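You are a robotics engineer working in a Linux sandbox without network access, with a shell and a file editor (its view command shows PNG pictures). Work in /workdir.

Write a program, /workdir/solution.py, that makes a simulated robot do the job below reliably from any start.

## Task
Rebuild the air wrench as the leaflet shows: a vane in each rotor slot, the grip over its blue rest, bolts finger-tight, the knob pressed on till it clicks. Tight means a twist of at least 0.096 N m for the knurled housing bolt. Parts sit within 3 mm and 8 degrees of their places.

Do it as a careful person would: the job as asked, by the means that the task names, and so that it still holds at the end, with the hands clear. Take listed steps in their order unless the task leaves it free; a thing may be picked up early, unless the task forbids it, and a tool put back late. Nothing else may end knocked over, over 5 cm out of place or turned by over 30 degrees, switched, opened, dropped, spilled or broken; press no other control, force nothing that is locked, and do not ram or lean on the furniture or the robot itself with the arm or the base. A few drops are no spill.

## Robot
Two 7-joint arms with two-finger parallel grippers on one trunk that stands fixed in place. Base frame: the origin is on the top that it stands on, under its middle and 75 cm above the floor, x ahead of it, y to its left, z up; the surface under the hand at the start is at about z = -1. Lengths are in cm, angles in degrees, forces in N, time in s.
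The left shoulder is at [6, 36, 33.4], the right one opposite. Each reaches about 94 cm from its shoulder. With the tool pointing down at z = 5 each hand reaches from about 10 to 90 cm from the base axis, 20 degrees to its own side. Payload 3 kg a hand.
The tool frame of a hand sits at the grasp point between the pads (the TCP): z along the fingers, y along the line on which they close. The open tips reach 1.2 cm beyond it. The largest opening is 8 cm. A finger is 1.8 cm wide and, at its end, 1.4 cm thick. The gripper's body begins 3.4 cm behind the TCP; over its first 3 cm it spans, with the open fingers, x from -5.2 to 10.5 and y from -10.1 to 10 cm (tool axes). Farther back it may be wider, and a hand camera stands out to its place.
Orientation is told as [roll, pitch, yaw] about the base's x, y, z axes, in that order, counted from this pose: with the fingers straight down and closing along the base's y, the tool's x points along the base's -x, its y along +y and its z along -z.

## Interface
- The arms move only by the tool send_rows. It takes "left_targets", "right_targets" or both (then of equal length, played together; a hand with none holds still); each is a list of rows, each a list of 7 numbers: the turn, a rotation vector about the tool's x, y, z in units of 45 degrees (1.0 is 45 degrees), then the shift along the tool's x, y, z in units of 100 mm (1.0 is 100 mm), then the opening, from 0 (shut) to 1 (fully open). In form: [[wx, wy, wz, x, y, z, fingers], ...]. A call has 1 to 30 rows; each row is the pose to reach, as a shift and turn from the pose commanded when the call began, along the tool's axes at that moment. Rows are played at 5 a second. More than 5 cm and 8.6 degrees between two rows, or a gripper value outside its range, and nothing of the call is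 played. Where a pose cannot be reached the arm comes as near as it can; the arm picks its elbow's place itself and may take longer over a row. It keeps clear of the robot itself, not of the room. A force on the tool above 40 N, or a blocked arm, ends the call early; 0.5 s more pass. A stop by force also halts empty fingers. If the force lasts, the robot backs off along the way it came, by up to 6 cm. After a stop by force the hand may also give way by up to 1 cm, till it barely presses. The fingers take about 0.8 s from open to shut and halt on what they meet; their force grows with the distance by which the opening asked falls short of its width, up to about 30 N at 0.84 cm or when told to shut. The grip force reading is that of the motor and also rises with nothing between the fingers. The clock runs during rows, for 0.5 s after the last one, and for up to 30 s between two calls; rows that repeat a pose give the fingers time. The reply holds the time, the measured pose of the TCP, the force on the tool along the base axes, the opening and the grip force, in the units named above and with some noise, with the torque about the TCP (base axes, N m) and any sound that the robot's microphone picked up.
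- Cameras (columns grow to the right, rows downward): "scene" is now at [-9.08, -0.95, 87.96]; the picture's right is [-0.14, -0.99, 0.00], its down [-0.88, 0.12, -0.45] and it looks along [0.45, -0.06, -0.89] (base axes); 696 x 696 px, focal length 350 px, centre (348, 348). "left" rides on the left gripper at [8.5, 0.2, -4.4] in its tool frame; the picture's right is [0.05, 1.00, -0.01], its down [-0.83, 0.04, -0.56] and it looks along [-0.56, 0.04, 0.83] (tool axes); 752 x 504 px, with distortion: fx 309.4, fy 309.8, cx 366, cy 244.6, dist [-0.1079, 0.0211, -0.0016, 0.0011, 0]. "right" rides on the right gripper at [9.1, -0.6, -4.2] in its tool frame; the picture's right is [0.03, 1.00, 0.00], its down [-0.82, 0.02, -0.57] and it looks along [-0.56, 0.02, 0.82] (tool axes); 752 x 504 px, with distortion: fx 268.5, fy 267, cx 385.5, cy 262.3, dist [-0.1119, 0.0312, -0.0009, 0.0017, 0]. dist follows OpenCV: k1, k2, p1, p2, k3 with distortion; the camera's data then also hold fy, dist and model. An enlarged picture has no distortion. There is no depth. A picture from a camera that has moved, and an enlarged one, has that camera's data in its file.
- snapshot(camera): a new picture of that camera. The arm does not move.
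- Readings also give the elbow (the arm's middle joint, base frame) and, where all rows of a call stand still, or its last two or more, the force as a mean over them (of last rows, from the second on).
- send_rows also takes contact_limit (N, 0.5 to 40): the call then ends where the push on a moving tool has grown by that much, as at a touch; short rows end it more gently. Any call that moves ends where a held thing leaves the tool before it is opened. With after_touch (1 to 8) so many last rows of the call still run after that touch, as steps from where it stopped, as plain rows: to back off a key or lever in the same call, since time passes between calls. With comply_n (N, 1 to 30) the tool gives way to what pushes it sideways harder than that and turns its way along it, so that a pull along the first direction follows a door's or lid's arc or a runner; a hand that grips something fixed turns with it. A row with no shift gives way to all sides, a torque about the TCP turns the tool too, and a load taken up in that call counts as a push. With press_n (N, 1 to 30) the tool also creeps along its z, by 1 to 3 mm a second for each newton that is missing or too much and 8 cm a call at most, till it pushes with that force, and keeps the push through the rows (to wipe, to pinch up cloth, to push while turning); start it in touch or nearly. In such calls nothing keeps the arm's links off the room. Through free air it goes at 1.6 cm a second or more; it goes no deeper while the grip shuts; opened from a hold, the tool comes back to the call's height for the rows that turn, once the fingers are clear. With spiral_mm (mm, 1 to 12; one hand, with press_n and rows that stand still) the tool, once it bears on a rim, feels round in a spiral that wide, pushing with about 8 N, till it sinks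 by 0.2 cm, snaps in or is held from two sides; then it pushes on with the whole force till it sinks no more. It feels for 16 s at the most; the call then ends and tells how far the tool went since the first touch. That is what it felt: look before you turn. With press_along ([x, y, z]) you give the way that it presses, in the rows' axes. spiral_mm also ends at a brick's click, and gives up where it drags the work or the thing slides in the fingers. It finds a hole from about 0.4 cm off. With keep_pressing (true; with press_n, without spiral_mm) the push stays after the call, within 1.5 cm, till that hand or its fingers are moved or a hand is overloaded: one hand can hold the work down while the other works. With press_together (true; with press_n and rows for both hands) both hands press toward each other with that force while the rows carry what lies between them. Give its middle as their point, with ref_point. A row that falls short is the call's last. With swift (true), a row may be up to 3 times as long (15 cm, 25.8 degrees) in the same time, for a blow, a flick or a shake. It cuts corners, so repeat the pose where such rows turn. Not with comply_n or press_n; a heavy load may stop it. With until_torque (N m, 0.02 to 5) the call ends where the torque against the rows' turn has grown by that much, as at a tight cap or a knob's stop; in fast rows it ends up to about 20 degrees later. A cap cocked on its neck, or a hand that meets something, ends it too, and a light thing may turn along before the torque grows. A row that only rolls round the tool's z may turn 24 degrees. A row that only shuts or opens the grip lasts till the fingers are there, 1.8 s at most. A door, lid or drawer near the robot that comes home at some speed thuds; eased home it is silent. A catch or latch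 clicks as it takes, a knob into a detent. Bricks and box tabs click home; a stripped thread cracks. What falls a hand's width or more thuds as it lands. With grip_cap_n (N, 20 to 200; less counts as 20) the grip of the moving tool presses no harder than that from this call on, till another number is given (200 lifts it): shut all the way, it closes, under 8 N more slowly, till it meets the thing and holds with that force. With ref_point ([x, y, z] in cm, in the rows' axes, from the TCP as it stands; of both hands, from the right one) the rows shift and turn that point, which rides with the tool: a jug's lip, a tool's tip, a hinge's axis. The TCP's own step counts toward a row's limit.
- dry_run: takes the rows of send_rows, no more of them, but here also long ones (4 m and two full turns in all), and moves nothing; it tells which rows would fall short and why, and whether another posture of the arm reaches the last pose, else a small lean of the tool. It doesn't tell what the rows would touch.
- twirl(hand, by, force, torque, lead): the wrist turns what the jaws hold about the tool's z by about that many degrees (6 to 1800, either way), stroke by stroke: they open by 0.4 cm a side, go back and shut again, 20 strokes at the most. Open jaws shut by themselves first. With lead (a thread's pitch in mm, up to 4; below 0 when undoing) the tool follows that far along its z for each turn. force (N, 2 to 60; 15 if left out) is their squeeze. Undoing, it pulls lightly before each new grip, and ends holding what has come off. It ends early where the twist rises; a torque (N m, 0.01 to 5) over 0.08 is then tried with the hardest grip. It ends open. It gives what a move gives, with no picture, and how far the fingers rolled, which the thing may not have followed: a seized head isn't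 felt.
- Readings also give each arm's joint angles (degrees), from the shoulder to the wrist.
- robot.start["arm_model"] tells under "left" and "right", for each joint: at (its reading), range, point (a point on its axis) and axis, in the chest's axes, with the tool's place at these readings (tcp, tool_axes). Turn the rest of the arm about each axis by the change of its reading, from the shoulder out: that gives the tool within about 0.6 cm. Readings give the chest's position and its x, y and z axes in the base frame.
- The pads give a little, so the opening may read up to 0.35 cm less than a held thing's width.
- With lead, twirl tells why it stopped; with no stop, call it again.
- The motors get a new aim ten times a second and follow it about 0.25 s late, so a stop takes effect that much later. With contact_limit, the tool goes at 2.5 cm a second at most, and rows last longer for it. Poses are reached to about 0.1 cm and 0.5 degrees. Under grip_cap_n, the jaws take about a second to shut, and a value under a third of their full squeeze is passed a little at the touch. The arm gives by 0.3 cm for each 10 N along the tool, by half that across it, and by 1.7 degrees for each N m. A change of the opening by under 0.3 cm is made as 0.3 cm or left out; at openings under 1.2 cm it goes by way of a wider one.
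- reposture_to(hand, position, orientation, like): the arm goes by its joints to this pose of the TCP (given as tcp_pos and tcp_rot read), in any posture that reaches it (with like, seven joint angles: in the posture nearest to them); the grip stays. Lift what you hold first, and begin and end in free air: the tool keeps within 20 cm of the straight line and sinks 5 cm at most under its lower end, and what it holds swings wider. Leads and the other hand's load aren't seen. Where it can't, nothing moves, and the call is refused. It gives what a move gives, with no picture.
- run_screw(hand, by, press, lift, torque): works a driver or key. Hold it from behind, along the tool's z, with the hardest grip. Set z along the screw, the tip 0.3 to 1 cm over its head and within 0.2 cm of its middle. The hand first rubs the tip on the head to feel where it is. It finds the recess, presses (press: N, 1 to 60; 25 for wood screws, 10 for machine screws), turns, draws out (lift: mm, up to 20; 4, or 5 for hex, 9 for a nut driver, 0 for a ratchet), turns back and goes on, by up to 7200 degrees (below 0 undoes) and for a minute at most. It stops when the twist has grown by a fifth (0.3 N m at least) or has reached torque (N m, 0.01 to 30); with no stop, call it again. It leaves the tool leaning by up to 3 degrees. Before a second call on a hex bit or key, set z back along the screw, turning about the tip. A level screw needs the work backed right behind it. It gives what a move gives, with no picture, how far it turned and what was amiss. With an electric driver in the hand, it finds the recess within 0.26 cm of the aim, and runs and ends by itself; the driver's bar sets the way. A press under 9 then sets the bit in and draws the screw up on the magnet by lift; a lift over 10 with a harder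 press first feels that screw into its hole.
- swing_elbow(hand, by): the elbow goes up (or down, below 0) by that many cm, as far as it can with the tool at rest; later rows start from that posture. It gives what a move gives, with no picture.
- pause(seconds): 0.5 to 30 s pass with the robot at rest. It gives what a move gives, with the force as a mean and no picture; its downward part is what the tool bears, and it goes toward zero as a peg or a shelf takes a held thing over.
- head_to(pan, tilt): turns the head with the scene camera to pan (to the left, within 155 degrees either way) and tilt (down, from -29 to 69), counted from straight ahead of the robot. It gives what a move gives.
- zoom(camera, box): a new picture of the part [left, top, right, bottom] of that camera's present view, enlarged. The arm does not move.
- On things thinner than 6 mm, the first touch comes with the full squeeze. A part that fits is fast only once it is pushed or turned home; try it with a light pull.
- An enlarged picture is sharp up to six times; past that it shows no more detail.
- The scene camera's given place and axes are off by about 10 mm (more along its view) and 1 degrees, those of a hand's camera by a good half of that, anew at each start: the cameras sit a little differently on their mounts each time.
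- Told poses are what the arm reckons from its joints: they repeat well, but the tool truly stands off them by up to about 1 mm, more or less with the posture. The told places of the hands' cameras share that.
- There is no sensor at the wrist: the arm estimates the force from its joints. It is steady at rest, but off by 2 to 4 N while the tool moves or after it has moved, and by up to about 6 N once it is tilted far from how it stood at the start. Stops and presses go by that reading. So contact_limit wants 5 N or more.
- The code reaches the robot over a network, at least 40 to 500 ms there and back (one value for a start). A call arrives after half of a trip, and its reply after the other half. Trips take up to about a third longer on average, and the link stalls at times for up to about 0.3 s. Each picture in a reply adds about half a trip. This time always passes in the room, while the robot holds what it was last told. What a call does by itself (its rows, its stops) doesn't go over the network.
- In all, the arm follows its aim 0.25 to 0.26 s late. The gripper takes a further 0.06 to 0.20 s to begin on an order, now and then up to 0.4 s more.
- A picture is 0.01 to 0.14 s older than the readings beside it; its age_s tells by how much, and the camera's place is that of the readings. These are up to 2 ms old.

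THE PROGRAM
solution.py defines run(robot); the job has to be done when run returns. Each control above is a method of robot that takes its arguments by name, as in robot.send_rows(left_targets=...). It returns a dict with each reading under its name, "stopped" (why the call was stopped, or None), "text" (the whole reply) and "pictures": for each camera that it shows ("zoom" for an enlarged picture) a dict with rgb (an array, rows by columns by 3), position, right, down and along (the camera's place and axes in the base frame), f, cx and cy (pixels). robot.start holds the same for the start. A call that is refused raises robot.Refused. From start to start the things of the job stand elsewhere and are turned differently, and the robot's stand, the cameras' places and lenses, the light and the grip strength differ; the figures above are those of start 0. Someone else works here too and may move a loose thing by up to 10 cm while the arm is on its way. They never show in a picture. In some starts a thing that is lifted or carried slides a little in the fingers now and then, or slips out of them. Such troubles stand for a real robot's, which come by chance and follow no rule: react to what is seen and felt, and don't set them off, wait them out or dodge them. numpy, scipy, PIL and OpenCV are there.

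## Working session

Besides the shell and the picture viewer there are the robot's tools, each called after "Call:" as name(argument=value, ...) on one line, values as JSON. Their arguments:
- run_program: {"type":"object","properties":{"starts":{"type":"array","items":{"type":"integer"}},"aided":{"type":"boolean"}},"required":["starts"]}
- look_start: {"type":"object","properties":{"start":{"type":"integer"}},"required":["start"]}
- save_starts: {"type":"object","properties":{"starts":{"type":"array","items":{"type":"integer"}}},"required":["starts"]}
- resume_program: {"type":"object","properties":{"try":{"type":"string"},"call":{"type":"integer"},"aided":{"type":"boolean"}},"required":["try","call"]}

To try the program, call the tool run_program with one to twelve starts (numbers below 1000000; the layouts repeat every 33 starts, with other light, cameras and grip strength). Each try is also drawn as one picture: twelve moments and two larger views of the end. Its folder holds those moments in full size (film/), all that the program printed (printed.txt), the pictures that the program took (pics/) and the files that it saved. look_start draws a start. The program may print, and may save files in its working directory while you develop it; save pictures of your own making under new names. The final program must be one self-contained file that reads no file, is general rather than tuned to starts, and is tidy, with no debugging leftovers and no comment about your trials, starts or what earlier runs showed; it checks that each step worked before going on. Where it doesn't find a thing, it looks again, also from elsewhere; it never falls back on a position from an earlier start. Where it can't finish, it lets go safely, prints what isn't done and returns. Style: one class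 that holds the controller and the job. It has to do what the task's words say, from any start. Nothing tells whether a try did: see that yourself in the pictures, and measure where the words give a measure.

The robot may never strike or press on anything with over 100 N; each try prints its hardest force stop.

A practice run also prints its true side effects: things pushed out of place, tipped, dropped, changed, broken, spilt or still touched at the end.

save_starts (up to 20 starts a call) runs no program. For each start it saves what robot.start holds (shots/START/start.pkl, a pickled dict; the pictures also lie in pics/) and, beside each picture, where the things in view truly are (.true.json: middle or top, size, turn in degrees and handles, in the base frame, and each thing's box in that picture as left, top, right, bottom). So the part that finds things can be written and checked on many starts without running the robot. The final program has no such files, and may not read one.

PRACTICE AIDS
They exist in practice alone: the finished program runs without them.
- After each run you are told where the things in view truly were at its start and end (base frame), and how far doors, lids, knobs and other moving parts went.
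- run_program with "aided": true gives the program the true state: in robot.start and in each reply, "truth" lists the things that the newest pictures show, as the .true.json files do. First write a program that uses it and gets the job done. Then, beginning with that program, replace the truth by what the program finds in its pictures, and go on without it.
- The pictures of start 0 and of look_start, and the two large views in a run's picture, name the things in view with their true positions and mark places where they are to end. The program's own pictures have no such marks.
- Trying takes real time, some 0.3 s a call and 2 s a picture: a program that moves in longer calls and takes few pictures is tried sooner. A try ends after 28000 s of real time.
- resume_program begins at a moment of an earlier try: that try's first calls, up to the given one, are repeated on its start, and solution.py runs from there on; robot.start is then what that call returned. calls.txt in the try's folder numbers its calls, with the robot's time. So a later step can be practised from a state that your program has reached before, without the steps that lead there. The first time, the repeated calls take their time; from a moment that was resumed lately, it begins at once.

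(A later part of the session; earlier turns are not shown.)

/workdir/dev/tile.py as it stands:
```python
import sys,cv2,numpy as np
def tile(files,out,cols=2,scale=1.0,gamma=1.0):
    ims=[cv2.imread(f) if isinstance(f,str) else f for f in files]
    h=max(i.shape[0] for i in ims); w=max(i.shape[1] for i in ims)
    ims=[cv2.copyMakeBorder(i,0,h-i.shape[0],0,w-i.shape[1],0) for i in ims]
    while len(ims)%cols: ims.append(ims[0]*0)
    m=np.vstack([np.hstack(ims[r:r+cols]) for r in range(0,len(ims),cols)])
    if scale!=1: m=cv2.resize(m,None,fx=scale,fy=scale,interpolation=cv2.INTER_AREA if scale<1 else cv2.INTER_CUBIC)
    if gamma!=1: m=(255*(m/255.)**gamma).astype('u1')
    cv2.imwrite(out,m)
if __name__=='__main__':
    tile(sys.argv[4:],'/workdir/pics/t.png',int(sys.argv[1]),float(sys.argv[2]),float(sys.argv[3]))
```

```bash
cd /workdir/dev; ./seg 049_start22 948 1620 200 | head -130
```

```text
[948 1898s] TROUBLE LookupError('the rotor is not in the fingers')
[967 1917s] find_parts 7 None hou(35.5,-21.7,0.3|y-79.3 l9.8)0.76 cov(5.4,-16.2,-0.1|y3.1 l0.4)0.51 cyl(17.7,7.9,-0.1|y-119.3 l0.1)0.71 rea(39.9,57.1,-0.1|y-75.0 l0.5)0.67 bea(23.2,36.0,-0.1|y0.0 l0.1
[967 1917s] ===== rotor 3 wall 2257
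[975 1917s] find_parts 7 None hou(35.5,-21.7,0.3|y-79.3 l9.8)0.76 cov(5.4,-16.2,-0.1|y3.0 l0.4)0.51 cyl(17.7,7.9,-0.1|y-119.3 l0.1)0.72 rea(39.9,57.1,-0.1|y-74.9 l0.4)0.66 bea(23.2,36.0,-0.1|y-0.0 l0.
[975 1917s] NOTE scan [39. 35. -0.] ['rotor']
[982 1954s] find_stray rotor (35.5,34.2,1.8|y35.9 l89.7)0.41 44s
[984 1954s] plan rotor (35.54,34.24,1.84|y35.9 l89.7) left cost 6.3 w4 pick (41.6,34.4,2.2|y1.9 l55.0) put (37.4,10.5,10.4|y-99.2 l34.7) lift 0.00
[994 1996s] close True (35.50,34.28,1.85|y31.2 l89.6) chg (0.01,0.04,-0.04|0.1,-0.2,-4.5) sup 0.42
[997 2000s] still True (-0.01,-0.02,0.08|0.0,0.0,0.0) sup 0.48
[1014 2026s] show ok (-0.13,0.05,0.06|0.6,0.7,3.3) sup 0.53
[1018 2030s] load ok (-0.00,-0.01,0.02|0.0,-0.0,-0.0) sup 0.44
[1021 2033s] load ok (0.01,-0.00,-0.02|-0.0,0.0,-0.0) sup 0.44
[1026 2040s]   push 4N left -0.02: 3.58/-1 2.98/-1 xy [-0.19  0.01] F [ 0. -0. -7.]
[1028 2040s] load ok (0.00,0.00,0.02|-0.0,-0.1,-0.0) sup 0.47
[1037 2050s]   push 6N left -0.07: 2.71/-0 1.13/-2 xy [ 0.05 -0.02] F [-1. -1. -6.]
[1049 2061s]   push 6N left -0.01: 0.88/-0 -0.48/3 -1.61/-0 xy [-0.06 -0.03] F [-5.  1. -3.]
[1049 2061s] let go at (-0.06,-0.03,-1.61|y30.2 l0.3) F [-4.7, 1.3, -3.4]
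[1054 2065s] SEATED rotor (-0.04,0.02,-0.02|0.2,0.4,0.2) in nose (-0.04,-0.00,-1.62|y30.2 l0.4) sup 0.47
[1054 2065s] ===== cylinder 4 wall 2447
[1059 2072s] plan cylinder (17.67,7.89,-0.13|y-119.3 l0.1) right cost 0.0 w5.6 pick (17.7,7.9,3.9|y70.7 l0.1) put (37.3,10.2,10.5|y98.4 l0.0) lift 0.00
[1068 2083s] close True (17.72,7.95,-0.14|y-119.3 l0.1) chg (-0.08,0.01,-0.01|0.0,0.0,0.0) sup 0.66
[1071 2085s] still True (-0.01,0.02,-0.00|-0.0,0.0,-0.0) sup 0.68
[1078 2094s] show ok (0.01,-0.03,-0.05|-0.1,0.1,-0.0) sup 0.64
[1084 2100s] load ok (0.02,0.01,0.01|0.0,-0.0,-0.0) sup 0.67
[1087 2103s] load ok (0.02,-0.00,0.01|-0.0,-0.0,0.0) sup 0.66
[1092 2109s]   push 4N left 0.05: 5.76/0 5.15/0 xy [-0.2  -0.02] F [-1.  1. -2.]
[1094 2109s] load ok (-0.03,0.00,0.00|0.0,-0.0,0.0) sup 0.68
[1096 2112s]   push 6N left -0.03: 5.00/0 4.82/-0 xy [-0.02  0.05] F [-1.  1. -2.]
[1110 2133s]   push 6N left 1.54: 4.53/0 3.14/3 2.59/3 2.42/5 2.18/7 2.06/4 2.04/9 2.05/0 xy [-0.09  0.03] F [1. 2. 6.]
[1115 2139s] show ok (-0.03,-0.01,-0.02|0.1,0.1,0.3) sup 0.61
[1119 2143s] load ok (0.01,0.01,-0.01|-0.0,-0.0,0.0) sup 0.67
[1126 2150s] load ok (0.00,-0.00,0.02|-0.0,-0.0,0.0) sup 0.67
[1131 2156s]   push 4N left 0.03: 5.79/1 5.13/-1 xy [-0.23  0.02] F [-0. -1. -2.]
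[1133 2156s] load ok (0.01,-0.02,0.01|-0.0,-0.0,-0.0) sup 0.69
[1135 2159s]   push 6N left 0.01: 5.00/-0 4.86/0 xy [ 0.04 -0.01] F [ 0. -0. -2.]
[1150 2181s]   push 6N left 1.50: 4.59/1 3.16/3 2.91/3 2.66/3 2.25/7 2.18/5 2.15/9 2.02/5 2.00/9 2.02/0 xy [-0.08  0.01] F [1. 3. 6.]
[1155 2187s] show ok (-0.09,-0.00,0.00|-0.1,1.0,-0.1) sup 0.65
[1160 2192s] load ok (0.03,0.00,-0.03|-0.0,-0.0,0.0) sup 0.68
[1163 2194s] load ok (-0.01,-0.00,0.02|-0.0,-0.0,0.0) sup 0.67
[1168 2200s]   push 4N left 0.00: 5.74/0 5.10/-1 xy [-0.25  0.07] F [ 0. -2. -3.]
[1170 2200s] load ok (0.02,0.01,0.00|-0.0,0.0,0.0) sup 0.69
[1172 2204s]   push 6N left -0.04: 5.04/1 4.81/-0 xy [-0.02  0.03] F [ 1. -0. -3.]
[1187 2226s]   push 6N left 1.51: 4.51/-0 2.55/3 2.35/5 2.26/7 2.16/5 2.13/9 2.02/6 2.01/9 2.04/1 xy [-0.06  0.06] F [1. 1. 6.]
[1192 2231s] show ok (-0.06,0.01,-0.01|-0.1,0.6,0.4) sup 0.63
[1197 2236s] load ok (0.03,-0.01,-0.00|-0.0,-0.0,-0.0) sup 0.68
[1201 2240s] load ok (-0.00,-0.01,0.00|-0.0,-0.0,-0.0) sup 0.68
[1206 2246s]   push 4N left 0.04: 5.74/-0 5.14/-0 xy [-0.23 -0.11] F [ 1. -0. -3.]
[1208 2246s] load ok (-0.00,-0.02,0.02|-0.0,-0.0,-0.0) sup 0.71
[1210 2249s]   push 6N left 0.05: 4.98/-1 4.90/-0 xy [-0.03  0.  ] F [-0.  1. -3.]
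[1225 2271s]   push 6N left 1.46: 4.59/-0 2.33/3 2.22/7 2.11/4 2.09/9 1.97/6 1.96/9 1.98/0 xy [-0.12  0.04] F [-1.  3.  6.]
[1230 2276s] show ok (-0.06,0.02,-0.01|-0.1,0.6,0.0) sup 0.63
[1234 2280s] load ok (0.01,-0.01,-0.00|-0.0,-0.0,-0.0) sup 0.68
[1238 2284s] load ok (0.02,0.02,0.01|0.0,0.0,0.0) sup 0.68
[1245 2291s] load ok (-0.01,-0.01,-0.03|0.0,-0.0,0.0) sup 0.69
[1250 2297s]   push 4N left -0.03: 5.73/0 5.07/-1 xy [-0.36 -0.01] F [-0. -1. -2.]
[1252 2297s] load ok (0.02,-0.01,0.01|-0.0,0.0,0.0) sup 0.68
[1254 2300s]   push 6N left 0.00: 4.98/0 4.85/0 xy [-0.06  0.05] F [-1.  0. -3.]
[1268 2321s]   push 6N left 1.54: 4.84/8 2.57/3 2.36/4 2.22/6 2.05/9 2.05/0 xy [-0.09  0.05] F [-1.  1.  6.]
[1273 2326s] show ok (-0.01,0.01,-0.01|0.1,-0.4,0.1) sup 0.66
[1277 2330s] load ok (0.02,-0.01,0.00|-0.0,-0.0,-0.0) sup 0.67
[1285 2339s] load ok (-0.01,0.01,0.01|0.0,-0.0,0.0) sup 0.71
[1292 2346s] load ok (-0.01,0.01,0.02|-0.0,-0.0,0.0) sup 0.70
[1298 2353s]   push 4N left -0.01: 5.78/-0 5.09/-0 xy [-0.3 -0. ] F [-0.  0. -2.]
[1300 2353s] load ok (0.02,0.00,-0.01|-0.0,0.0,0.0) sup 0.69
[1302 2356s]   push 6N left -0.07: 4.98/1 4.78/-1 xy [-0.03  0.05] F [ 0. -0. -3.]
[1316 2377s]   push 6N left 1.57: 4.46/-1 2.53/3 2.37/5 2.21/8 2.09/6 2.07/9 2.08/0 xy [-0.08  0.06] F [2. 1. 7.]
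[1317 2380s] TROUBLE LookupError('the cylinder does not go in')
[1336 2403s]   push 4N left 0.74: -3.39/-0 -5.99/6 -5.98/0 xy [  3.96 -19.36] F [ 0.  0. -3.]
[1336 2403s] let go at (3.96,-19.36,-5.98|y-23.3 l1.7) F [0.1, -0.2, -2.5]
[1357 2424s] find_parts 6 None hou(35.5,-21.7,0.3|y-79.3 l9.8)0.75 cov(5.4,-16.2,-0.1|y3.0 l0.4)0.51 cyl(17.6,7.9,-0.1|y-118.5 l0.1)0.69 rea(39.9,57.1,-0.1|y-74.9 l0.5)0.65 bea(23.2,36.0,-0.1|y-0.0 l0
[1357 2424s] ===== cylinder 4 wall 3245
[1359 2424s] plan cylinder (17.63,7.86,-0.13|y-118.5 l0.1) right cost 0.2 w5.6 pick (17.6,7.9,3.9|y41.5 l0.1) put (37.3,10.2,10.5|y65.1 l0.0) lift 0.00
[1368 2445s] close True (17.68,7.93,-0.15|y-118.5 l0.0) chg (-0.09,0.01,-0.02|-0.1,0.0,0.0) sup 0.66
[1371 2447s] still True (-0.00,0.04,-0.00|0.0,0.0,0.0) sup 0.72
[1381 2462s] show ok (0.03,-0.05,-0.10|0.2,0.7,3.0) sup 0.69
[1387 2468s] load ok (0.01,0.02,0.01|-0.0,-0.0,-0.0) sup 0.75
[1390 2471s] load ok (-0.01,-0.02,-0.00|-0.0,0.0,-0.0) sup 0.75
[1395 2476s] load ok (-0.01,-0.02,0.00|-0.0,0.0,-0.0) sup 0.75
[1401 2483s]   push 4N left -0.13: 5.74/-0 4.97/-2 xy [-0.21 -0.03] F [ 1.  0. -3.]
[1403 2483s] load ok (0.02,0.01,0.01|0.0,0.0,0.0) sup 0.72
[1405 2486s]   push 6N left -0.05: 4.91/1 4.80/0 xy [-0.01  0.01] F [ 1. -0. -2.]
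[1420 2508s]   push 6N left 1.29: 4.47/-0 2.49/3 2.27/4 2.17/7 2.03/4 1.99/8 1.82/4 1.79/9 1.79/0 xy [-0.04  0.03] F [2. 3. 6.]
[1425 2514s] show ok (-0.23,0.12,-0.01|1.1,2.7,3.7) sup 0.64
[1431 2520s] load ok (-0.00,-0.00,0.02|-0.0,-0.0,-0.0) sup 0.77
[1434 2522s] load ok (-0.00,-0.02,-0.00|-0.0,0.0,-0.0) sup 0.78
[1439 2529s]   push 4N left -0.02: 5.75/-0 5.08/-2 xy [-0.24 -0.06] F [-2. -1. -0.]
[1441 2529s] load ok (0.00,0.01,0.02|-0.0,-0.0,-0.0) sup 0.74
[1443 2532s]   push 6N left 0.03: 5.00/-0 4.88/0 xy [-0.07 -0.04] F [-2. -1. -1.]
[1458 2554s]   push 6N left 1.32: 4.59/1 2.29/3 2.15/6 2.03/3 1.99/8 1.84/5 1.82/9 1.83/0 xy [-0.07  0.09] F [2. 2. 8.]
[1463 2559s] show ok (-0.11,0.04,-0.04|0.5,1.0,0.1) sup 0.71
[1468 2564s] load ok (0.04,0.01,0.01|0.0,-0.0,0.0) sup 0.77
[1474 2571s]   push 4N left -0.01: 5.74/-0 5.09/1 xy [-0.24 -0.01] F [-2.  0. -2.]
[1476 2571s] load ok (0.00,-0.03,0.02|-0.0,-0.0,-0.0) sup 0.74
[1478 2575s]   push 6N left 0.00: 4.96/1 4.85/1 xy [ 0.06 -0.03] F [-1.  1. -2.]
[1493 2597s]   push 6N left 1.36: 4.48/-1 2.52/3 2.31/4 2.16/6 2.04/3 2.00/9 1.87/5 1.86/9 1.88/0 xy [-0.07  0.06] F [2. 2. 6.]
[1498 2602s] show ok (-0.12,0.08,-0.02|0.7,1.2,0.1) sup 0.71
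[1505 2610s] load ok (0.00,-0.02,0.01|0.0,0.0,-0.0) sup 0.77
[1511 2615s] load ok (-0.01,0.02,-0.01|-0.0,-0.0,0.0) sup 0.78
[1516 2622s]   push 4N left 0.02: 5.76/1 5.12/0 xy [-0.24 -0.12] F [-1. -0. -3.]
[1518 2622s] load ok (0.03,-0.00,0.02|0.0,-0.0,-0.0) sup 0.74
[1520 2625s]   push 6N left 0.03: 4.95/-1 4.88/0 xy [-0.04  0.04] F [-1. -0. -3.]
[1535 2647s]   push 6N left 1.45: 4.56/-0 2.87/3 2.37/4 2.23/6 2.14/4 2.09/8 1.97/5 1.95/9 1.97/0 xy [-0.08  0.06] F [1. 3. 6.]
[1540 2652s] show ok (-0.05,0.03,-0.02|0.3,0.5,0.1) sup 0.69
[1545 2657s] load ok (-0.00,-0.02,0.00|0.0,0.0,-0.0) sup 0.77
[1551 2663s] load ok (-0.01,0.01,0.01|-0.0,-0.0,-0.0) sup 0.78
[1556 2669s]   push 4N left -0.01: 5.68/-2 5.09/-1 xy [-0.39 -0.07] F [-1.  0. -4.]
[1558 2669s] load ok (0.04,-0.01,-0.01|-0.0,-0.0,-0.0) sup 0.74
[1560 2673s]   push 6N left -0.08: 4.98/0 4.77/-2 xy [-0.04  0.04] F [-1.  0. -4.]
[1575 2694s]   push 6N left 1.22: 4.52/-1 2.06/5 1.91/9 1.73/4 1.72/9 1.73/0 xy [-0.14  0.05] F [3. 3. 7.]
[1580 2700s] show ok (-0.06,0.04,-0.03|0.3,0.6,0.0) sup 0.70
[1583 2703s] load ok (0.00,-0.01,0.04|-0.0,-0.0,-0.0) sup 0.76
[1589 2710s]   push 4N left -0.08: 5.76/-1 5.02/-1 xy [-0.25 -0.09] F [-1.  2. -2.]
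[1591 2710s] load ok (0.01,0.00,0.01|-0.0,-0.0,-0.0) sup 0.72
[1592 2713s]   push 6N left 0.05: 4.90/-1 xy [0.02 0.02] F [-1.  2. -2.]
[1607 2735s]   push 6N left 1.34: 4.58/-1 2.37/4 2.20/5 2.04/8 1.86/4 1.84/9 1.86/1 xy [-0.11  0.04] F [2. 0. 6.]
[1608 2737s] TROUBLE LookupError('the cylinder does not go in')
```

```bash
cd /workdir/dev; ./tr 049 | cut -c1-700; grep -n "    def " ../src/e_job.py
```

```text
## 049_start20 init [110 221s] END wall 107 cpu 3
   init @0 Refused('no such method') Traceback (most recent call last):*14 FAIL no such method
## 049_start21 knob18 [1398 2169s] END wall 2197 cpu 146
## 049_start22 tigh [4171 6199s] END wall 10007 cpu 1433
   init @115 scan*8
   roto3 @390 scan*12 SLIP lost scan*3 drag scan noentry aside-roto SLIP lost scan
   cyli4 @1317 noentry*8 SLIP
   tigh @4171 E TimeoutError('dev cap') Traceback (most recent call last):
## 049_start23 knob18 [1634 2892s] END wall 3460 cpu 224
   make @92 aside-knob*2
   bear0 @152 F40 F43
   cyli4 @422 refuted
   tigh @1464 [1464 2440s] TROUBLE LookupError('a bolt is not tight')
## 049_start24 knob18 [1412 2248s] END wall 2544 cpu 148
## 049_start25 knob18 [1515 2684s] END wall 3326 cpu 173
   bear12 @886 unseated
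   bolt16 @1178 F40
## 049_start26 knob18 [1764 3151s] END wall 3361 cpu 269
   init @59 9 105s] TROUBLE LookupError('a wooden holder was not found') 3 251s] TROUBLE LookupError('a wooden holder was not found') scan
   make @249 aside-roto
   pin1 @448 unseated F40
   roto3 @563 SLIP
   bear12 @1195 unseated
4:    def way_in(self, kind):
10:        def over(T, point, height, yaw=0):
13:        def keyed(axis, height, to_pin):
44:    def awkwardness(self, poses, relief, drop, *gaps):
60:    def options(self, part, goal, relief, finely=False):
90:    def approach(self, way, relief):
93:    def plan(self, part, path, finely=False):
124:    def hand_parts(self, hand):
128:    def neighbours(self, part):
131:    def look_closely(self, way, part):
137:        def shade(H):
164:    def still_there(self, hand, part):
171:    def lose(self, part, what):
176:    def pick_up(self, part, path):
219:    def holding(self, hand):
223:    def check_grip(self, hand):
229:    def landmarks(self):
237:    def follow_pin(self):
245:    def look_at_work(self, hand, part):
257:    def measure_load(self, hand, afresh=False):
279:    def show(self, hand, H):
289:    def insert(self, way):
295:        def hand_at(stage, height=0.0):
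298:        def level(goal):
301:        def line_up(offset):
311:        def lower():
334:    def on_the_wrench(self, part):
338:    def let_go(self, hand):
351:    def press(self, hand, part, seat, force):
365:    def measure_seated(self, hand, part, seat):
382:    def measure_vane(self, views, hiders, vane):
396:    def square_up(self):
413:    def roomy_spots(self, part):
429:    def ease(self, part, relief):
433:    def can_be_taken(self, part, without):
437:    def set_aside(self, part):
459:    def set_down(self, hand, H):
465:    def drags(self, part):
509:    def drag_out(self, part):
531:    def make_room(self):
544:    def fetch(self, kind):
569:    def drive_home(self, hand, part):
582:    def second_look(self, part):
594:    def install(self, kind):
607:    def reach_round(self, hand, H):
612:    def run_down(self, hand, H):
622:    def snug(self, hand, H):
636:    def tighten(self, bolt):
651:    def withdraw(self):
664:    def persist(self, step, *arguments):
678:    def work(self):
690:    def give_up(self, trouble):
```

```bash
cd /workdir/dev; sed -n '1,43p;219,395p' ../src/e_job.py
```

```text
    # ------------------------------------------------------------ planning

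    def way_in(self, kind):
        """The poses through which the next part has to come down: from where it meets its first guide to its seat."""
        there = {part.kind.name: part.pose for part in self.placed}
        count = sum(part.kind is kind for part in self.placed)
        nose = self.nose.pose

        def over(T, point, height, yaw=0):
            return pose(*apply(T, point)[:2], nose[2, 3] + height, yaw_of(T) + yaw)

        def keyed(axis, height, to_pin):
            """Turned so that its hole meets the pin, and drawn by that share from the axis toward it."""
            x, y, _ = apply(there['pin'], (0, 0, height + 1.1)) - axis
            return pose(*axis[:2], nose[2, 3] + height, np.degrees(np.arctan2(y, x))) @ pose(to_pin * (np.hypot(x, y) - PIN_AT[0]))

        if kind is FRONT:
            return [keyed(nose[:3, 3], height, to_pin) for height, to_pin in ((5.5, 1), (0.5, 0), (-0.3, 0))]
        if kind is ROTOR:
            past_pin = min(apply(inv(nose) @ there['pin'], (0, 0, 6.6))[0] - 2.5, 0)
            return [over(nose, (x, 0, 0), height, 30) for x, height in ((past_pin, 3.4), (0, 1.2), (0, -1.6))]
        if kind is CYLINDER:
            axis = apply(there['rotor'], (0, 0, 6.45)) + 0.05 * nose[:3, 0]
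            return [keyed(axis, 5.5, 1), keyed(axis, 4.85, 0), keyed(nose[:3, 3], 0.5, 0)]
        if kind is REAR:
            axis = apply(there['rotor'], (0, 0, 7.5))
            return [keyed(axis, 6.45, 0), keyed(axis, 5.6, 0.5), keyed(axis, 4.9, 0.3)]
        if kind is VANE:
            slot = there['rotor'] @ pose(yaw=60 * count)
            out = (0.862 + 2.27 + apply(inv(slot) @ there['cylinder'], (-0.22, 0, 4.4))[0]) / 2
            return [over(slot, (out, 0, 6.45), 4.9), over(slot, (out, 0, 4.3), 0.5)]
        if kind is HOUSING:
            return [pose(*there['rear plate'][:2, 3], nose[2, 3] + z, yaw_of(nose)) for z in (5.8, 4.5)] + [raised(nose, 0.8), nose]
        if kind is BOLT:
            return [over(T, (*BOLTS_AT[count], 0), z) for T, z in ((there['cover'], 7.2), (nose, 1), (nose, -0.3))]
        T, point, heights, yaw = {
            'pin': (nose, (*PIN_AT, 0), (-0.3, -1.1), 0),
            'bearing': (there.get('rear plate', nose), (0, 0, 0), (6.5, 5.7) if count else (-0.3, -1.1), 0),
            'cover': (there.get('housing'), (0, 0, 6.6), (6.7, 6.6), 0),
            'knob': (there.get('cover'), (0, 0, 2.6), (9.2, 8.2), 0)}[kind.name]
        return [over(T, point, height, yaw) for height in heights]

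    def holding(self, hand):
        gap, width = self.reading[hand.name + '_finger_gap'], hand.load.grip.width
        return max(0.1, width - 0.5) < gap < width + 0.3

    def check_grip(self, hand):
        if not self.holding(hand):
            part = hand.load.part
            self.let_go(hand)
            self.lose(part, 'is not in the fingers')

    def landmarks(self):
        """What can still be seen of the wrench."""
        names = [part.kind.name for part in self.placed]
        first = names.index('housing') if 'housing' in names else 0
        hidden = [VANE, PIN] if 'rear plate' in names else []
        return [self.nose] + [part for k, part in enumerate(self.placed)
                              if k >= first and part.kind not in hidden and (k or 'front plate' not in names)]

    def follow_pin(self):
        """Once the cylinder hides the pin, the pin is taken to run through its hole."""
        there = {part.kind.name: part for part in self.placed}
        if 'cylinder' in there:
            foot = apply(self.nose.pose, (*PIN_AT, -1.1))
            along = unit(apply(there['cylinder'].pose, (*PIN_AT, 4.4)) - foot)
            there['pin'].pose = twist(foot, np.degrees(np.cross((0, 0, 1), along)))

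    def look_at_work(self, hand, part):
        """Pictures of a part at the wrench from both hands, each trued on the wrench itself."""
        self.follow_pin()
        marks = self.landmarks()
        hiders = [*marks, part, *self.hand_parts(hand)]
        points = np.vstack([apply(p.pose, p.kind.shape.edges[::5, :3]) for p in (*marks, part)])
        views = [self.photo(h, points) for h in (hand, self.other(hand))]
        H = views[0].told.pose @ inv(hand.bracket)
        fit(views, marks, [*(loose(view.told, 0.08, 0.05) for view in views),
                           *(loose(p, (0.02, 0.02, 0), (0.3, 0.3, 1) if p.kind in (*THIN, ROTOR) else (0, 0, 0.3)) for p in marks[1:])], 0.25, hiders)
        return views, hiders, H

    def measure_load(self, hand, afresh=False):
        """Finds how the part lies in the hand, and tells whether it has stayed as it was."""
        self.check_grip(hand)
        load, part = hand.load, hand.load.part
        part.pose, part.buried = self.measured(hand) @ load.pose, -np.inf
        views, hiders, H = self.look_at_work(hand, part)
        part.pose, pinch = H @ load.pose, H @ pose(*apply(load.pose, load.grip.at))
        starts = [pinch @ pose(x, 0, z, pitch=turn) @ inv(pinch) @ part.pose for x, z, turn in SLIDES]
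        roll, yaw = ((1, 0) if load.grip.width < 0.3 else (2, 2)) if afresh else (0.1, 0.1)
        free = loose(part, (0.3, 0.1 if afresh else 0.01, 0.3), (roll, 4, yaw), pinch)
        fit(views, [part], [loose(part, 0.012, 0.1, pinch)], 0.1, hiders)
        unmoved = part.pose
        fit(views, [part], [loose(part, 0.04, 0.4, pinch)], 0.1, hiders)
        support = part.support
        best_fit(views, part, starts, free, hiders)
        corners = part.kind.shape.edges[:, :3] * (part.kind.period > 0, part.kind.period > 0, 1)
        slid = part.support > support + 0.12 and norm(apply(unmoved, corners) - apply(part.pose, corners), axis=1).max() > 0.25
        if not slid and not afresh:
            part.pose, part.support = unmoved, support
        load.pose = inv(H) @ part.pose
        return not slid

    def show(self, hand, H):
        """Brings a part over the wrench and measures it. A thin one is turned so that the cameras see it from two sides."""
        pivot = pose(*(H @ hand.load.pose)[:3, 3])
        poses = [pivot @ pose(yaw=a) @ inv(pivot) @ H for a in ((0, 25, -25, 50, -50) if hand.load.part.kind in THIN else (0,))]
        poses.sort(key=lambda T: strain(hand, T) + 8 * (T[:2, 0] @ polar(1, 110 * hand.side)) ** 4 + norm(T - H) / 2)
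        if not any(self.travel(hand, T) for T in poses):
            raise LookupError(f'the arm did not get to the wrench with the {hand.load.part.kind.name}')
        self.watch(self.other(hand))
        self.measure_load(hand, afresh=True)

    def insert(self, way):
        """Lines the part up over its guide, lowers it by touch and lets it go."""
        hand, kind = way.hand, way.hand.load.part.kind
        lift, force = way.lift + 0.3 * (kind is VANE), 25 if kind is PIN else 10 if kind in (HOUSING, KNOB) else 6
        wiggles = () if kind in (PIN, VANE) else WIGGLES

        def hand_at(stage, height=0.0):
            return raised(self.way_in(kind)[stage], height) @ way.spin @ inv(hand.load.pose)

        def level(goal):
            return raised(hand.aim, goal[2, 3] - hand.aim[2, 3])

        def line_up(offset):
            for allowed in (0.04, 0.06, 0.09):
                tip = apply(self.way_in(kind)[0], (*PIN_AT, 0) if kind in (FRONT, CYLINDER) else (0, 0, 0))
                self.steady(hand, offset @ hand_at(0, 0.4), tip)
                if not self.measure_load(hand):
                    return False
                if miss(self.measured(hand), offset @ hand_at(0, 0.4), tip) < allowed:
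                    break
            return True

        def lower():
            end = hand_at(-1, lift)
            entered = max(hand_at(0, -0.4), end, key=lambda H: H[2, 3])
            short = self.push(hand, level(entered), 10 if kind is PIN else 6 if kind is BEARING else 4, 0.15, wiggles * (kind is BEARING))
            if short > 0.25 or entered is end or not self.measure_load(hand):
                return
            end = hand_at(-1, lift)
            for goal in [hand_at(stage) for stage in range(1, len(self.way_in(kind)) - 1)] + [end]:
                if end[2, 3] <= goal[2, 3] and self.push(hand, goal, force, 0.3, wiggles) > 0.2:
                    return

        for offset in [np.eye(4)] * 2 + [pose(*polar(0.07, a)) for a in (0, 180, 90, 270)]:
            self.show(hand, hand_at(0, 3.2))
            if norm(turn_of(inv(hand.aim) @ hand_at(0))) > 5:
                self.move(hand, hand_at(0, 3.2))
            if line_up(offset):
                lower()
            self.check_grip(hand)
            if self.measured(hand)[2, 3] < hand_at(-1, max(kind.drop, lift + (0.18 if kind is BEARING else 0.3)))[2, 3]:
                return self.let_go(hand)
            self.move(hand, level(hand_at(0, 1)), pace=0.5)
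        raise LookupError(f'the {kind.name} does not go in')

    def on_the_wrench(self, part):
        x, y, z = middle(part) - self.nose.pose[:3, 3]
        return np.hypot(x, y) < 4 and z > -1

    def let_go(self, hand):
        part, opening = hand.load.part, hand.load.grip.opening
        part.pose = self.measured(hand) @ hand.load.pose
        if self.on_the_wrench(part):
            self.at_seat = part
        self.move(hand, hand.aim, gap=opening)
        hand.load = None
        reached = self.reading[hand.name + '_finger_gap']
        if reached < opening - 0.3:
            self.move(hand, hand.aim, gap=reached)
        self.move(hand, raised(hand.aim, 2), pace=1)
        self.move(hand, raised(hand.aim, 4), gap=opening + 2 * (part is self.at_seat))

    def press(self, hand, part, seat, force):
        """Presses a part toward its seat with the tips of the shut fingers, where it stands highest."""
        points = apply(part.pose, ring(part.kind.rim, part.kind.height)[::2 if part.kind.rim else 99])
        top = seat[2, 3] + part.kind.height
        poses = np.array([pose(x, y, z + 1.2, yaw_of(hand.aim) + a) for x, y, z in points for a in range(0, 360, 30)])
        costs = self.awkwardness(raised(poses, top + 1.2 - poses[:, 2, 3]), self.relief([part]), 0.2, 0)[0][int(hand is self.hands[1])]
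        costs += norm((poses - hand.aim)[:, :3, 0], axis=1) - 20 * poses[:, 2, 3]
        H = poses[costs.argmin()]
        if np.isfinite(costs.min()) and self.travel(hand, raised(H, 4), gap=0):
            self.move(hand, raised(H, 0.5), pace=2)
            self.push(hand, raised(H, top + 1.2 - H[2, 3]), force, 0.25, WIGGLES * (part.kind not in (*THIN, KNOB)), beyond=0.4)
            self.move(hand, raised(H, 5), pace=2)
            self.move(hand, hand.aim, gap=5)

    def measure_seated(self, hand, part, seat):
        """Looks at a part that was let go, and tells whether it sits in its seat."""
        kind, released = part.kind, part.pose
        part.pose = seat
        views, hiders, _ = self.look_at_work(hand, part)
        if kind is VANE:
            return self.measure_vane(views, hiders, part)
        starts = [raised(seat, height) for height in np.arange(0, max(released[2, 3] - seat[2, 3], 0) + 0.6, 0.4)]
        best_fit(views, part, starts, loose(part, (0, 0, 0.2), 0.7) if kind in (PIN, BOLT) else loose(part, 0.2, 3), hiders)
        if part.support < 0.2 or colour_share(views[:1], kind, part.pose) < 0.05:
            self.lose(part, 'is not at its seat')
        x, y, z = middle(part) - middle(make_part(kind, seat))
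        seated = np.hypot(x, y) < 0.45 and z < 0.16 and lean_of(part.pose) < (6 if kind in (KNOB, PIN) else 3)
        if seated and kind not in (*THIN, ROTOR):
            part.pose = pose(*middle(part)[:2], seat[2, 3], yaw_of(part.pose))
        return seated

    def measure_vane(self, views, hiders, vane):
        """A vane in its seat shows only by its colour, in the slot's mouth and neither above nor beside it."""
        seat = vane.pose
        mouth, above, beside = ([coloured(view, apply(seat, lattice(np.arange(-4, 5) / 10, y, z)), 'orange') for view in views]
                                for y, z in ((np.arange(-3, 4) / 15, 4.3), ((-0.1, 0.1), 5.1), ((-0.55, 0.55), 4.4)))
        if min(above) > 0.45:
            best_fit(views, vane, [raised(seat, height) for height in np.arange(0.8, 4, 0.4)], loose(vane, 0.1, 3), hiders)
            if vane.support > 0.3 and colour_share(views, VANE, vane.pose) > 0.7:
                return False
        vane.pose = seat
        if max(mouth) < 0.2 or min(beside) > 0.45:
            self.lose(vane, 'is not in its slot')
        return True
```

```bash
cd /workdir/dev; ./seg 049_start22 3188 3420 200 | head -50; grep -n "SEATED" ../runs/049_start22/log.txt | cut -c1-170 | head -12; ls ../runs/049_start22 | grep '^o1[01]' | head -30
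```

```text
[3188 4677s] TROUBLE LookupError('the cylinder does not go in')
[3194 4687s]    send_rows left {} [18.34, 8.19, 6.64] F [1.2, -0.3, 0.5] gap 1.7 stopped in row 2 (left hand): the held thing left the tool; the commanded pose is now the measured one 
[3194 4688s]   push 4N left 3.32: -3.30/0 xy [  3.52 -18.93] F [ 1. -0.  0.]
[3194 4688s] let go at (3.52,-18.93,-3.30|y-15.3 l2.8) F [1.2, -0.3, 0.5]
[3215 4708s] find_parts 6 None hou(35.5,-21.7,0.3|y-79.3 l9.8)0.75 cov(5.4,-16.2,-0.1|y3.1 l0.4)0.50 cyl(17.6,9.3,-0.1|y-113.2 l0.1)0.69 rea(39.9,57.1,-0.1|y-74.9 l0.5)0.66 bea(23.2,36.0,-0.1|y-0.0 l0
[3215 4708s] ===== cylinder 4 wall 8220
[3217 4708s] plan cylinder (17.57,9.32,-0.12|y-113.2 l0.1) left cost 1.7 w5.6 pick (17.6,9.3,3.9|y-73.2 l10.1) put (37.4,10.1,10.5|y-59.6 l10.0) lift 0.00
[3227 4732s] close True (17.58,9.37,-0.13|y-113.0 l0.1) chg (-0.04,-0.01,-0.00|0.1,0.1,0.2) sup 0.62
[3230 4734s] still True (-0.01,0.03,-0.00|-0.0,-0.0,0.0) sup 0.80
[3240 4750s] show ok (-0.02,-0.00,-0.03|-0.3,0.4,-2.6) sup 0.65
[3243 4752s] load ok (-0.00,-0.02,0.01|-0.0,-0.0,-0.0) sup 0.65
[3249 4759s]   push 4N left -0.04: 5.82/1 5.60/3 5.06/-0 xy [ 0.38 -0.06] F [-1.  3.  3.]
[3251 4759s] load ok (0.02,0.01,0.06|0.2,-0.1,-0.1) sup 0.66
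[3253 4762s]   push 6N left 0.02: 4.95/-0 4.87/0 xy [ 0.07 -0.01] F [ 0.  3. -2.]
[3274 4786s]   push 6N left 0.11: 4.57/0 4.42/4 4.28/6 2.65/3 2.38/3 0.64/5 0.61/8 0.61/-0 xy [0.01 0.13] F [2. 3. 9.]
[3274 4786s] let go at (0.01,0.13,0.61|y-4.4 l0.3) F [3.3, 1.9, 1.5]
[3279 4790s] SEATED cylinder (0.02,0.15,0.00|0.0,0.0,-1.1) in nose (0.03,0.14,0.50|y-5.3 l0.0) sup 0.66
[3279 4790s] ===== vane 5 wall 8356
[3283 4795s] plan vane (25.11,7.51,0.44|y8.3 l0.5) right cost 3.2 w0.25 pick (24.9,7.5,5.0|y8.3 l10.5) put (38.1,8.6,11.1|y114.4 l10.0) lift 1.54
[3291 4805s] close True (25.32,7.63,0.51|y8.2 l3.2) chg (0.22,0.08,0.07|2.2,-3.0,-0.2) sup 0.40
[3294 4807s] still True (-0.00,-0.00,0.00|0.0,0.0,-0.0) sup 0.39
[3302 4818s] show ok (-0.15,0.00,-0.04|-0.0,2.5,0.0) sup 0.56
[3308 4825s] load ok (-0.02,0.01,-0.00|0.0,0.0,-0.0) sup 0.50
[3313 4831s]   push 4N left -0.02: 5.14/-0 4.48/-2 xy [1.33 0.74] F [-0.  2.  1.]
[3315 4831s] load ok (-0.01,-0.01,-0.00|-0.1,0.0,-0.0) sup 0.49
[3325 4841s]   push 6N left 0.00: 4.17/-2 2.34/-2 xy [1.3  0.74] F [-2.  1.  2.]
[3325 4841s] let go at (1.30,0.74,2.34|y-150.6 l0.1) F [-1.5, 0.6, 0.9]
[3330 4845s] SEATED vane (0.00,0.00,0.00|0.0,0.0,-0.0) in nose (1.32,0.74,0.50|y29.3 l0.0) sup 0.49
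[3330 4845s] ===== vane 6 wall 8441
[3335 4851s] plan vane (25.52,13.01,0.45|y-3.4 l0.7) right cost 2.5 w0.25 pick (25.2,13.1,5.1|y-3.4 l0.7) put (39.4,10.0,11.1|y174.1 l0.0) lift 1.00
[3344 4862s] close True (25.54,12.88,0.36|y-5.6 l2.5) chg (0.03,-0.12,-0.09|-1.6,0.8,-2.2) sup 0.42
[3347 4864s] still True (0.05,-0.02,0.00|-0.0,-0.0,-0.0) sup 0.28
[3358 4882s] show ok (0.04,-0.03,0.14|-0.0,-1.9,0.0) sup 0.59
[3362 4886s] load ok (-0.00,-0.01,-0.00|-0.0,0.0,-0.0) sup 0.61
[3372 4896s] load ok (0.01,-0.00,0.01|-0.0,-0.0,-0.0) sup 0.58
[3378 4903s]   push 4N left -0.02: 5.24/1 4.48/-0 xy [-0.01  1.68] F [-1.  0.  0.]
[3380 4903s] load ok (-0.01,0.01,0.01|0.0,0.0,-0.0) sup 0.51
[3392 4916s]   push 6N left -0.03: 4.18/-0 1.77/-1 xy [0.   1.59] F [-1.  1.  0.]
[3392 4916s] let go at (0.00,1.59,1.77|y-90.9 l0.4) F [-0.9, -0.4, 0.1]
[3397 4920s] SEATED vane (-0.00,0.00,0.00|0.0,0.0,0.0) in nose (-0.00,1.64,0.50|y89.1 l0.0) sup 0.51
[3397 4920s] ===== vane 7 wall 8526
[3402 4926s] plan vane (25.91,16.48,0.45|y-3.0 l0.3) right cost 3.0 w0.25 pick (25.5,16.5,5.0|y177.0 l0.3) put (38.5,11.9,11.1|y54.0 l0.0) lift 1.00
[3411 4936s] close True (25.93,16.44,0.49|y-4.8 l0.6) chg (0.03,-0.04,0.05|0.0,-0.3,-1.8) sup 0.47
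[3414 4938s] still True (0.03,0.03,-0.00|0.0,0.0,0.0) sup 0.35
34:[236 577s] SEATED bearing (-0.02,0.02,0.00|0.0,0.0,-0.0) in nose (-0.02,0.02,-1.10|y-0.0 l0.0) sup 0.71
47:[308 648s] SEATED pin (0.00,0.00,0.00|0.4,0.2,0.0) in nose (2.42,0.00,-1.10|y0.0 l0.4) sup 0.60
59:[376 718s] SEATED front plate (-0.03,0.01,0.00|0.0,0.0,-0.1) in nose (-0.03,0.01,-0.30|y-0.2 l0.0) sup 0.73
240:[1054 2065s] SEATED rotor (-0.04,0.02,-0.02|0.2,0.4,0.2) in nose (-0.04,-0.00,-1.62|y30.2 l0.4) sup 0.47
642:[3279 4790s] SEATED cylinder (0.02,0.15,0.00|0.0,0.0,-1.1) in nose (0.03,0.14,0.50|y-5.3 l0.0) sup 0.66
653:[3330 4845s] SEATED vane (0.00,0.00,0.00|0.0,0.0,-0.0) in nose (1.32,0.74,0.50|y29.3 l0.0) sup 0.49
665:[3397 4920s] SEATED vane (-0.00,0.00,0.00|0.0,0.0,0.0) in nose (-0.00,1.64,0.50|y89.1 l0.0) sup 0.51
677:[3463 4995s] SEATED vane (-0.00,-0.00,0.00|0.0,0.0,-0.0) in nose (-1.47,0.85,0.50|y149.3 l0.0) sup 0.48
688:[3520 5058s] SEATED vane (0.00,0.00,0.00|0.0,0.0,-0.0) in nose (-1.41,-0.78,0.50|y-150.8 l0.0) sup 0.48
700:[3578 5119s] SEATED vane (0.00,0.00,0.00|0.0,0.0,-0.0) in nose (-0.03,-1.49,0.50|y-90.4 l0.0) sup 0.57
712:[3639 5194s] SEATED vane (0.00,-0.00,0.00|0.0,0.0,0.0) in nose (1.22,-0.75,0.50|y-30.7 l0.0) sup 0.42
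724:[3689 5252s] SEATED rear plate (0.01,0.06,0.00|0.0,0.0,0.3) in nose (-0.01,0.03,4.90|y-1.4 l0.0) sup 0.73
o1014_loadrotor.jpg
o1018_loadrotor.jpg
o1021_loadrotor.jpg
o1028_loadrotor.jpg
o1054_seatrotor.jpg
o1068_closecylinder.jpg
o1071_stillcylinder.jpg
o1078_loadcylinder.jpg
o1084_loadcylinder.jpg
o1087_loadcylinder.jpg
o1094_loadcylinder.jpg
o1115_loadcylinder.jpg
o1119_loadcylinder.jpg
o1126_loadcylinder.jpg
o1133_loadcylinder.jpg
o1155_loadcylinder.jpg
o1160_loadcylinder.jpg
o1163_loadcylinder.jpg
o1170_loadcylinder.jpg
o1192_loadcylinder.jpg
o1197_loadcylinder.jpg
```

```bash
cd /workdir/dev; R=../runs/049_start22; python3 tile.py 1 0.9 0.8 $R/o1094_loadcylinder.jpg $R/o3279_seatcylinder.jpg; python3 -c "
from PIL import Image; print(Image.open('/workdir/pics/t.png').size, Image.open('$R/o1094_loadcylinder.jpg').size)"; ls $R | grep -v '^o' | head -60 | tr '\n' ' '; ls $R/pics | wc -l
```

```text
(1354, 905) (1504, 503)
c0184.pkl c0247.pkl c0322.pkl c0549.pkl c0689.pkl c0930.pkl c0994.pkl c1068.pkl c1368.pkl c1657.pkl c1956.pkl c2241.pkl c2491.pkl c2759.pkl c3006.pkl c3227.pkl c3291.pkl c3344.pkl c3411.pkl c3477.pkl c3534.pkl c3593.pkl c3653.pkl c3704.pkl c3760.pkl c3836.pkl c3885.pkl c3957.pkl c4035.pkl calls.txt f0060.pkl f0075.pkl f0089.pkl f0100.pkl f0115.pkl f0390.pkl f0582.pkl f0590.pkl f0655.pkl f0663.pkl f0916.pkl f0967.pkl f0975.pkl f1357.pkl f1646.pkl f1945.pkl f2230.pkl f2480.pkl f2748.pkl f2994.pkl f3215.pkl film film.png g0125.pkl g0135.pkl g0142.pkl g0149.pkl g0158.pkl g0165.pkl g0172.pkl 1704
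```

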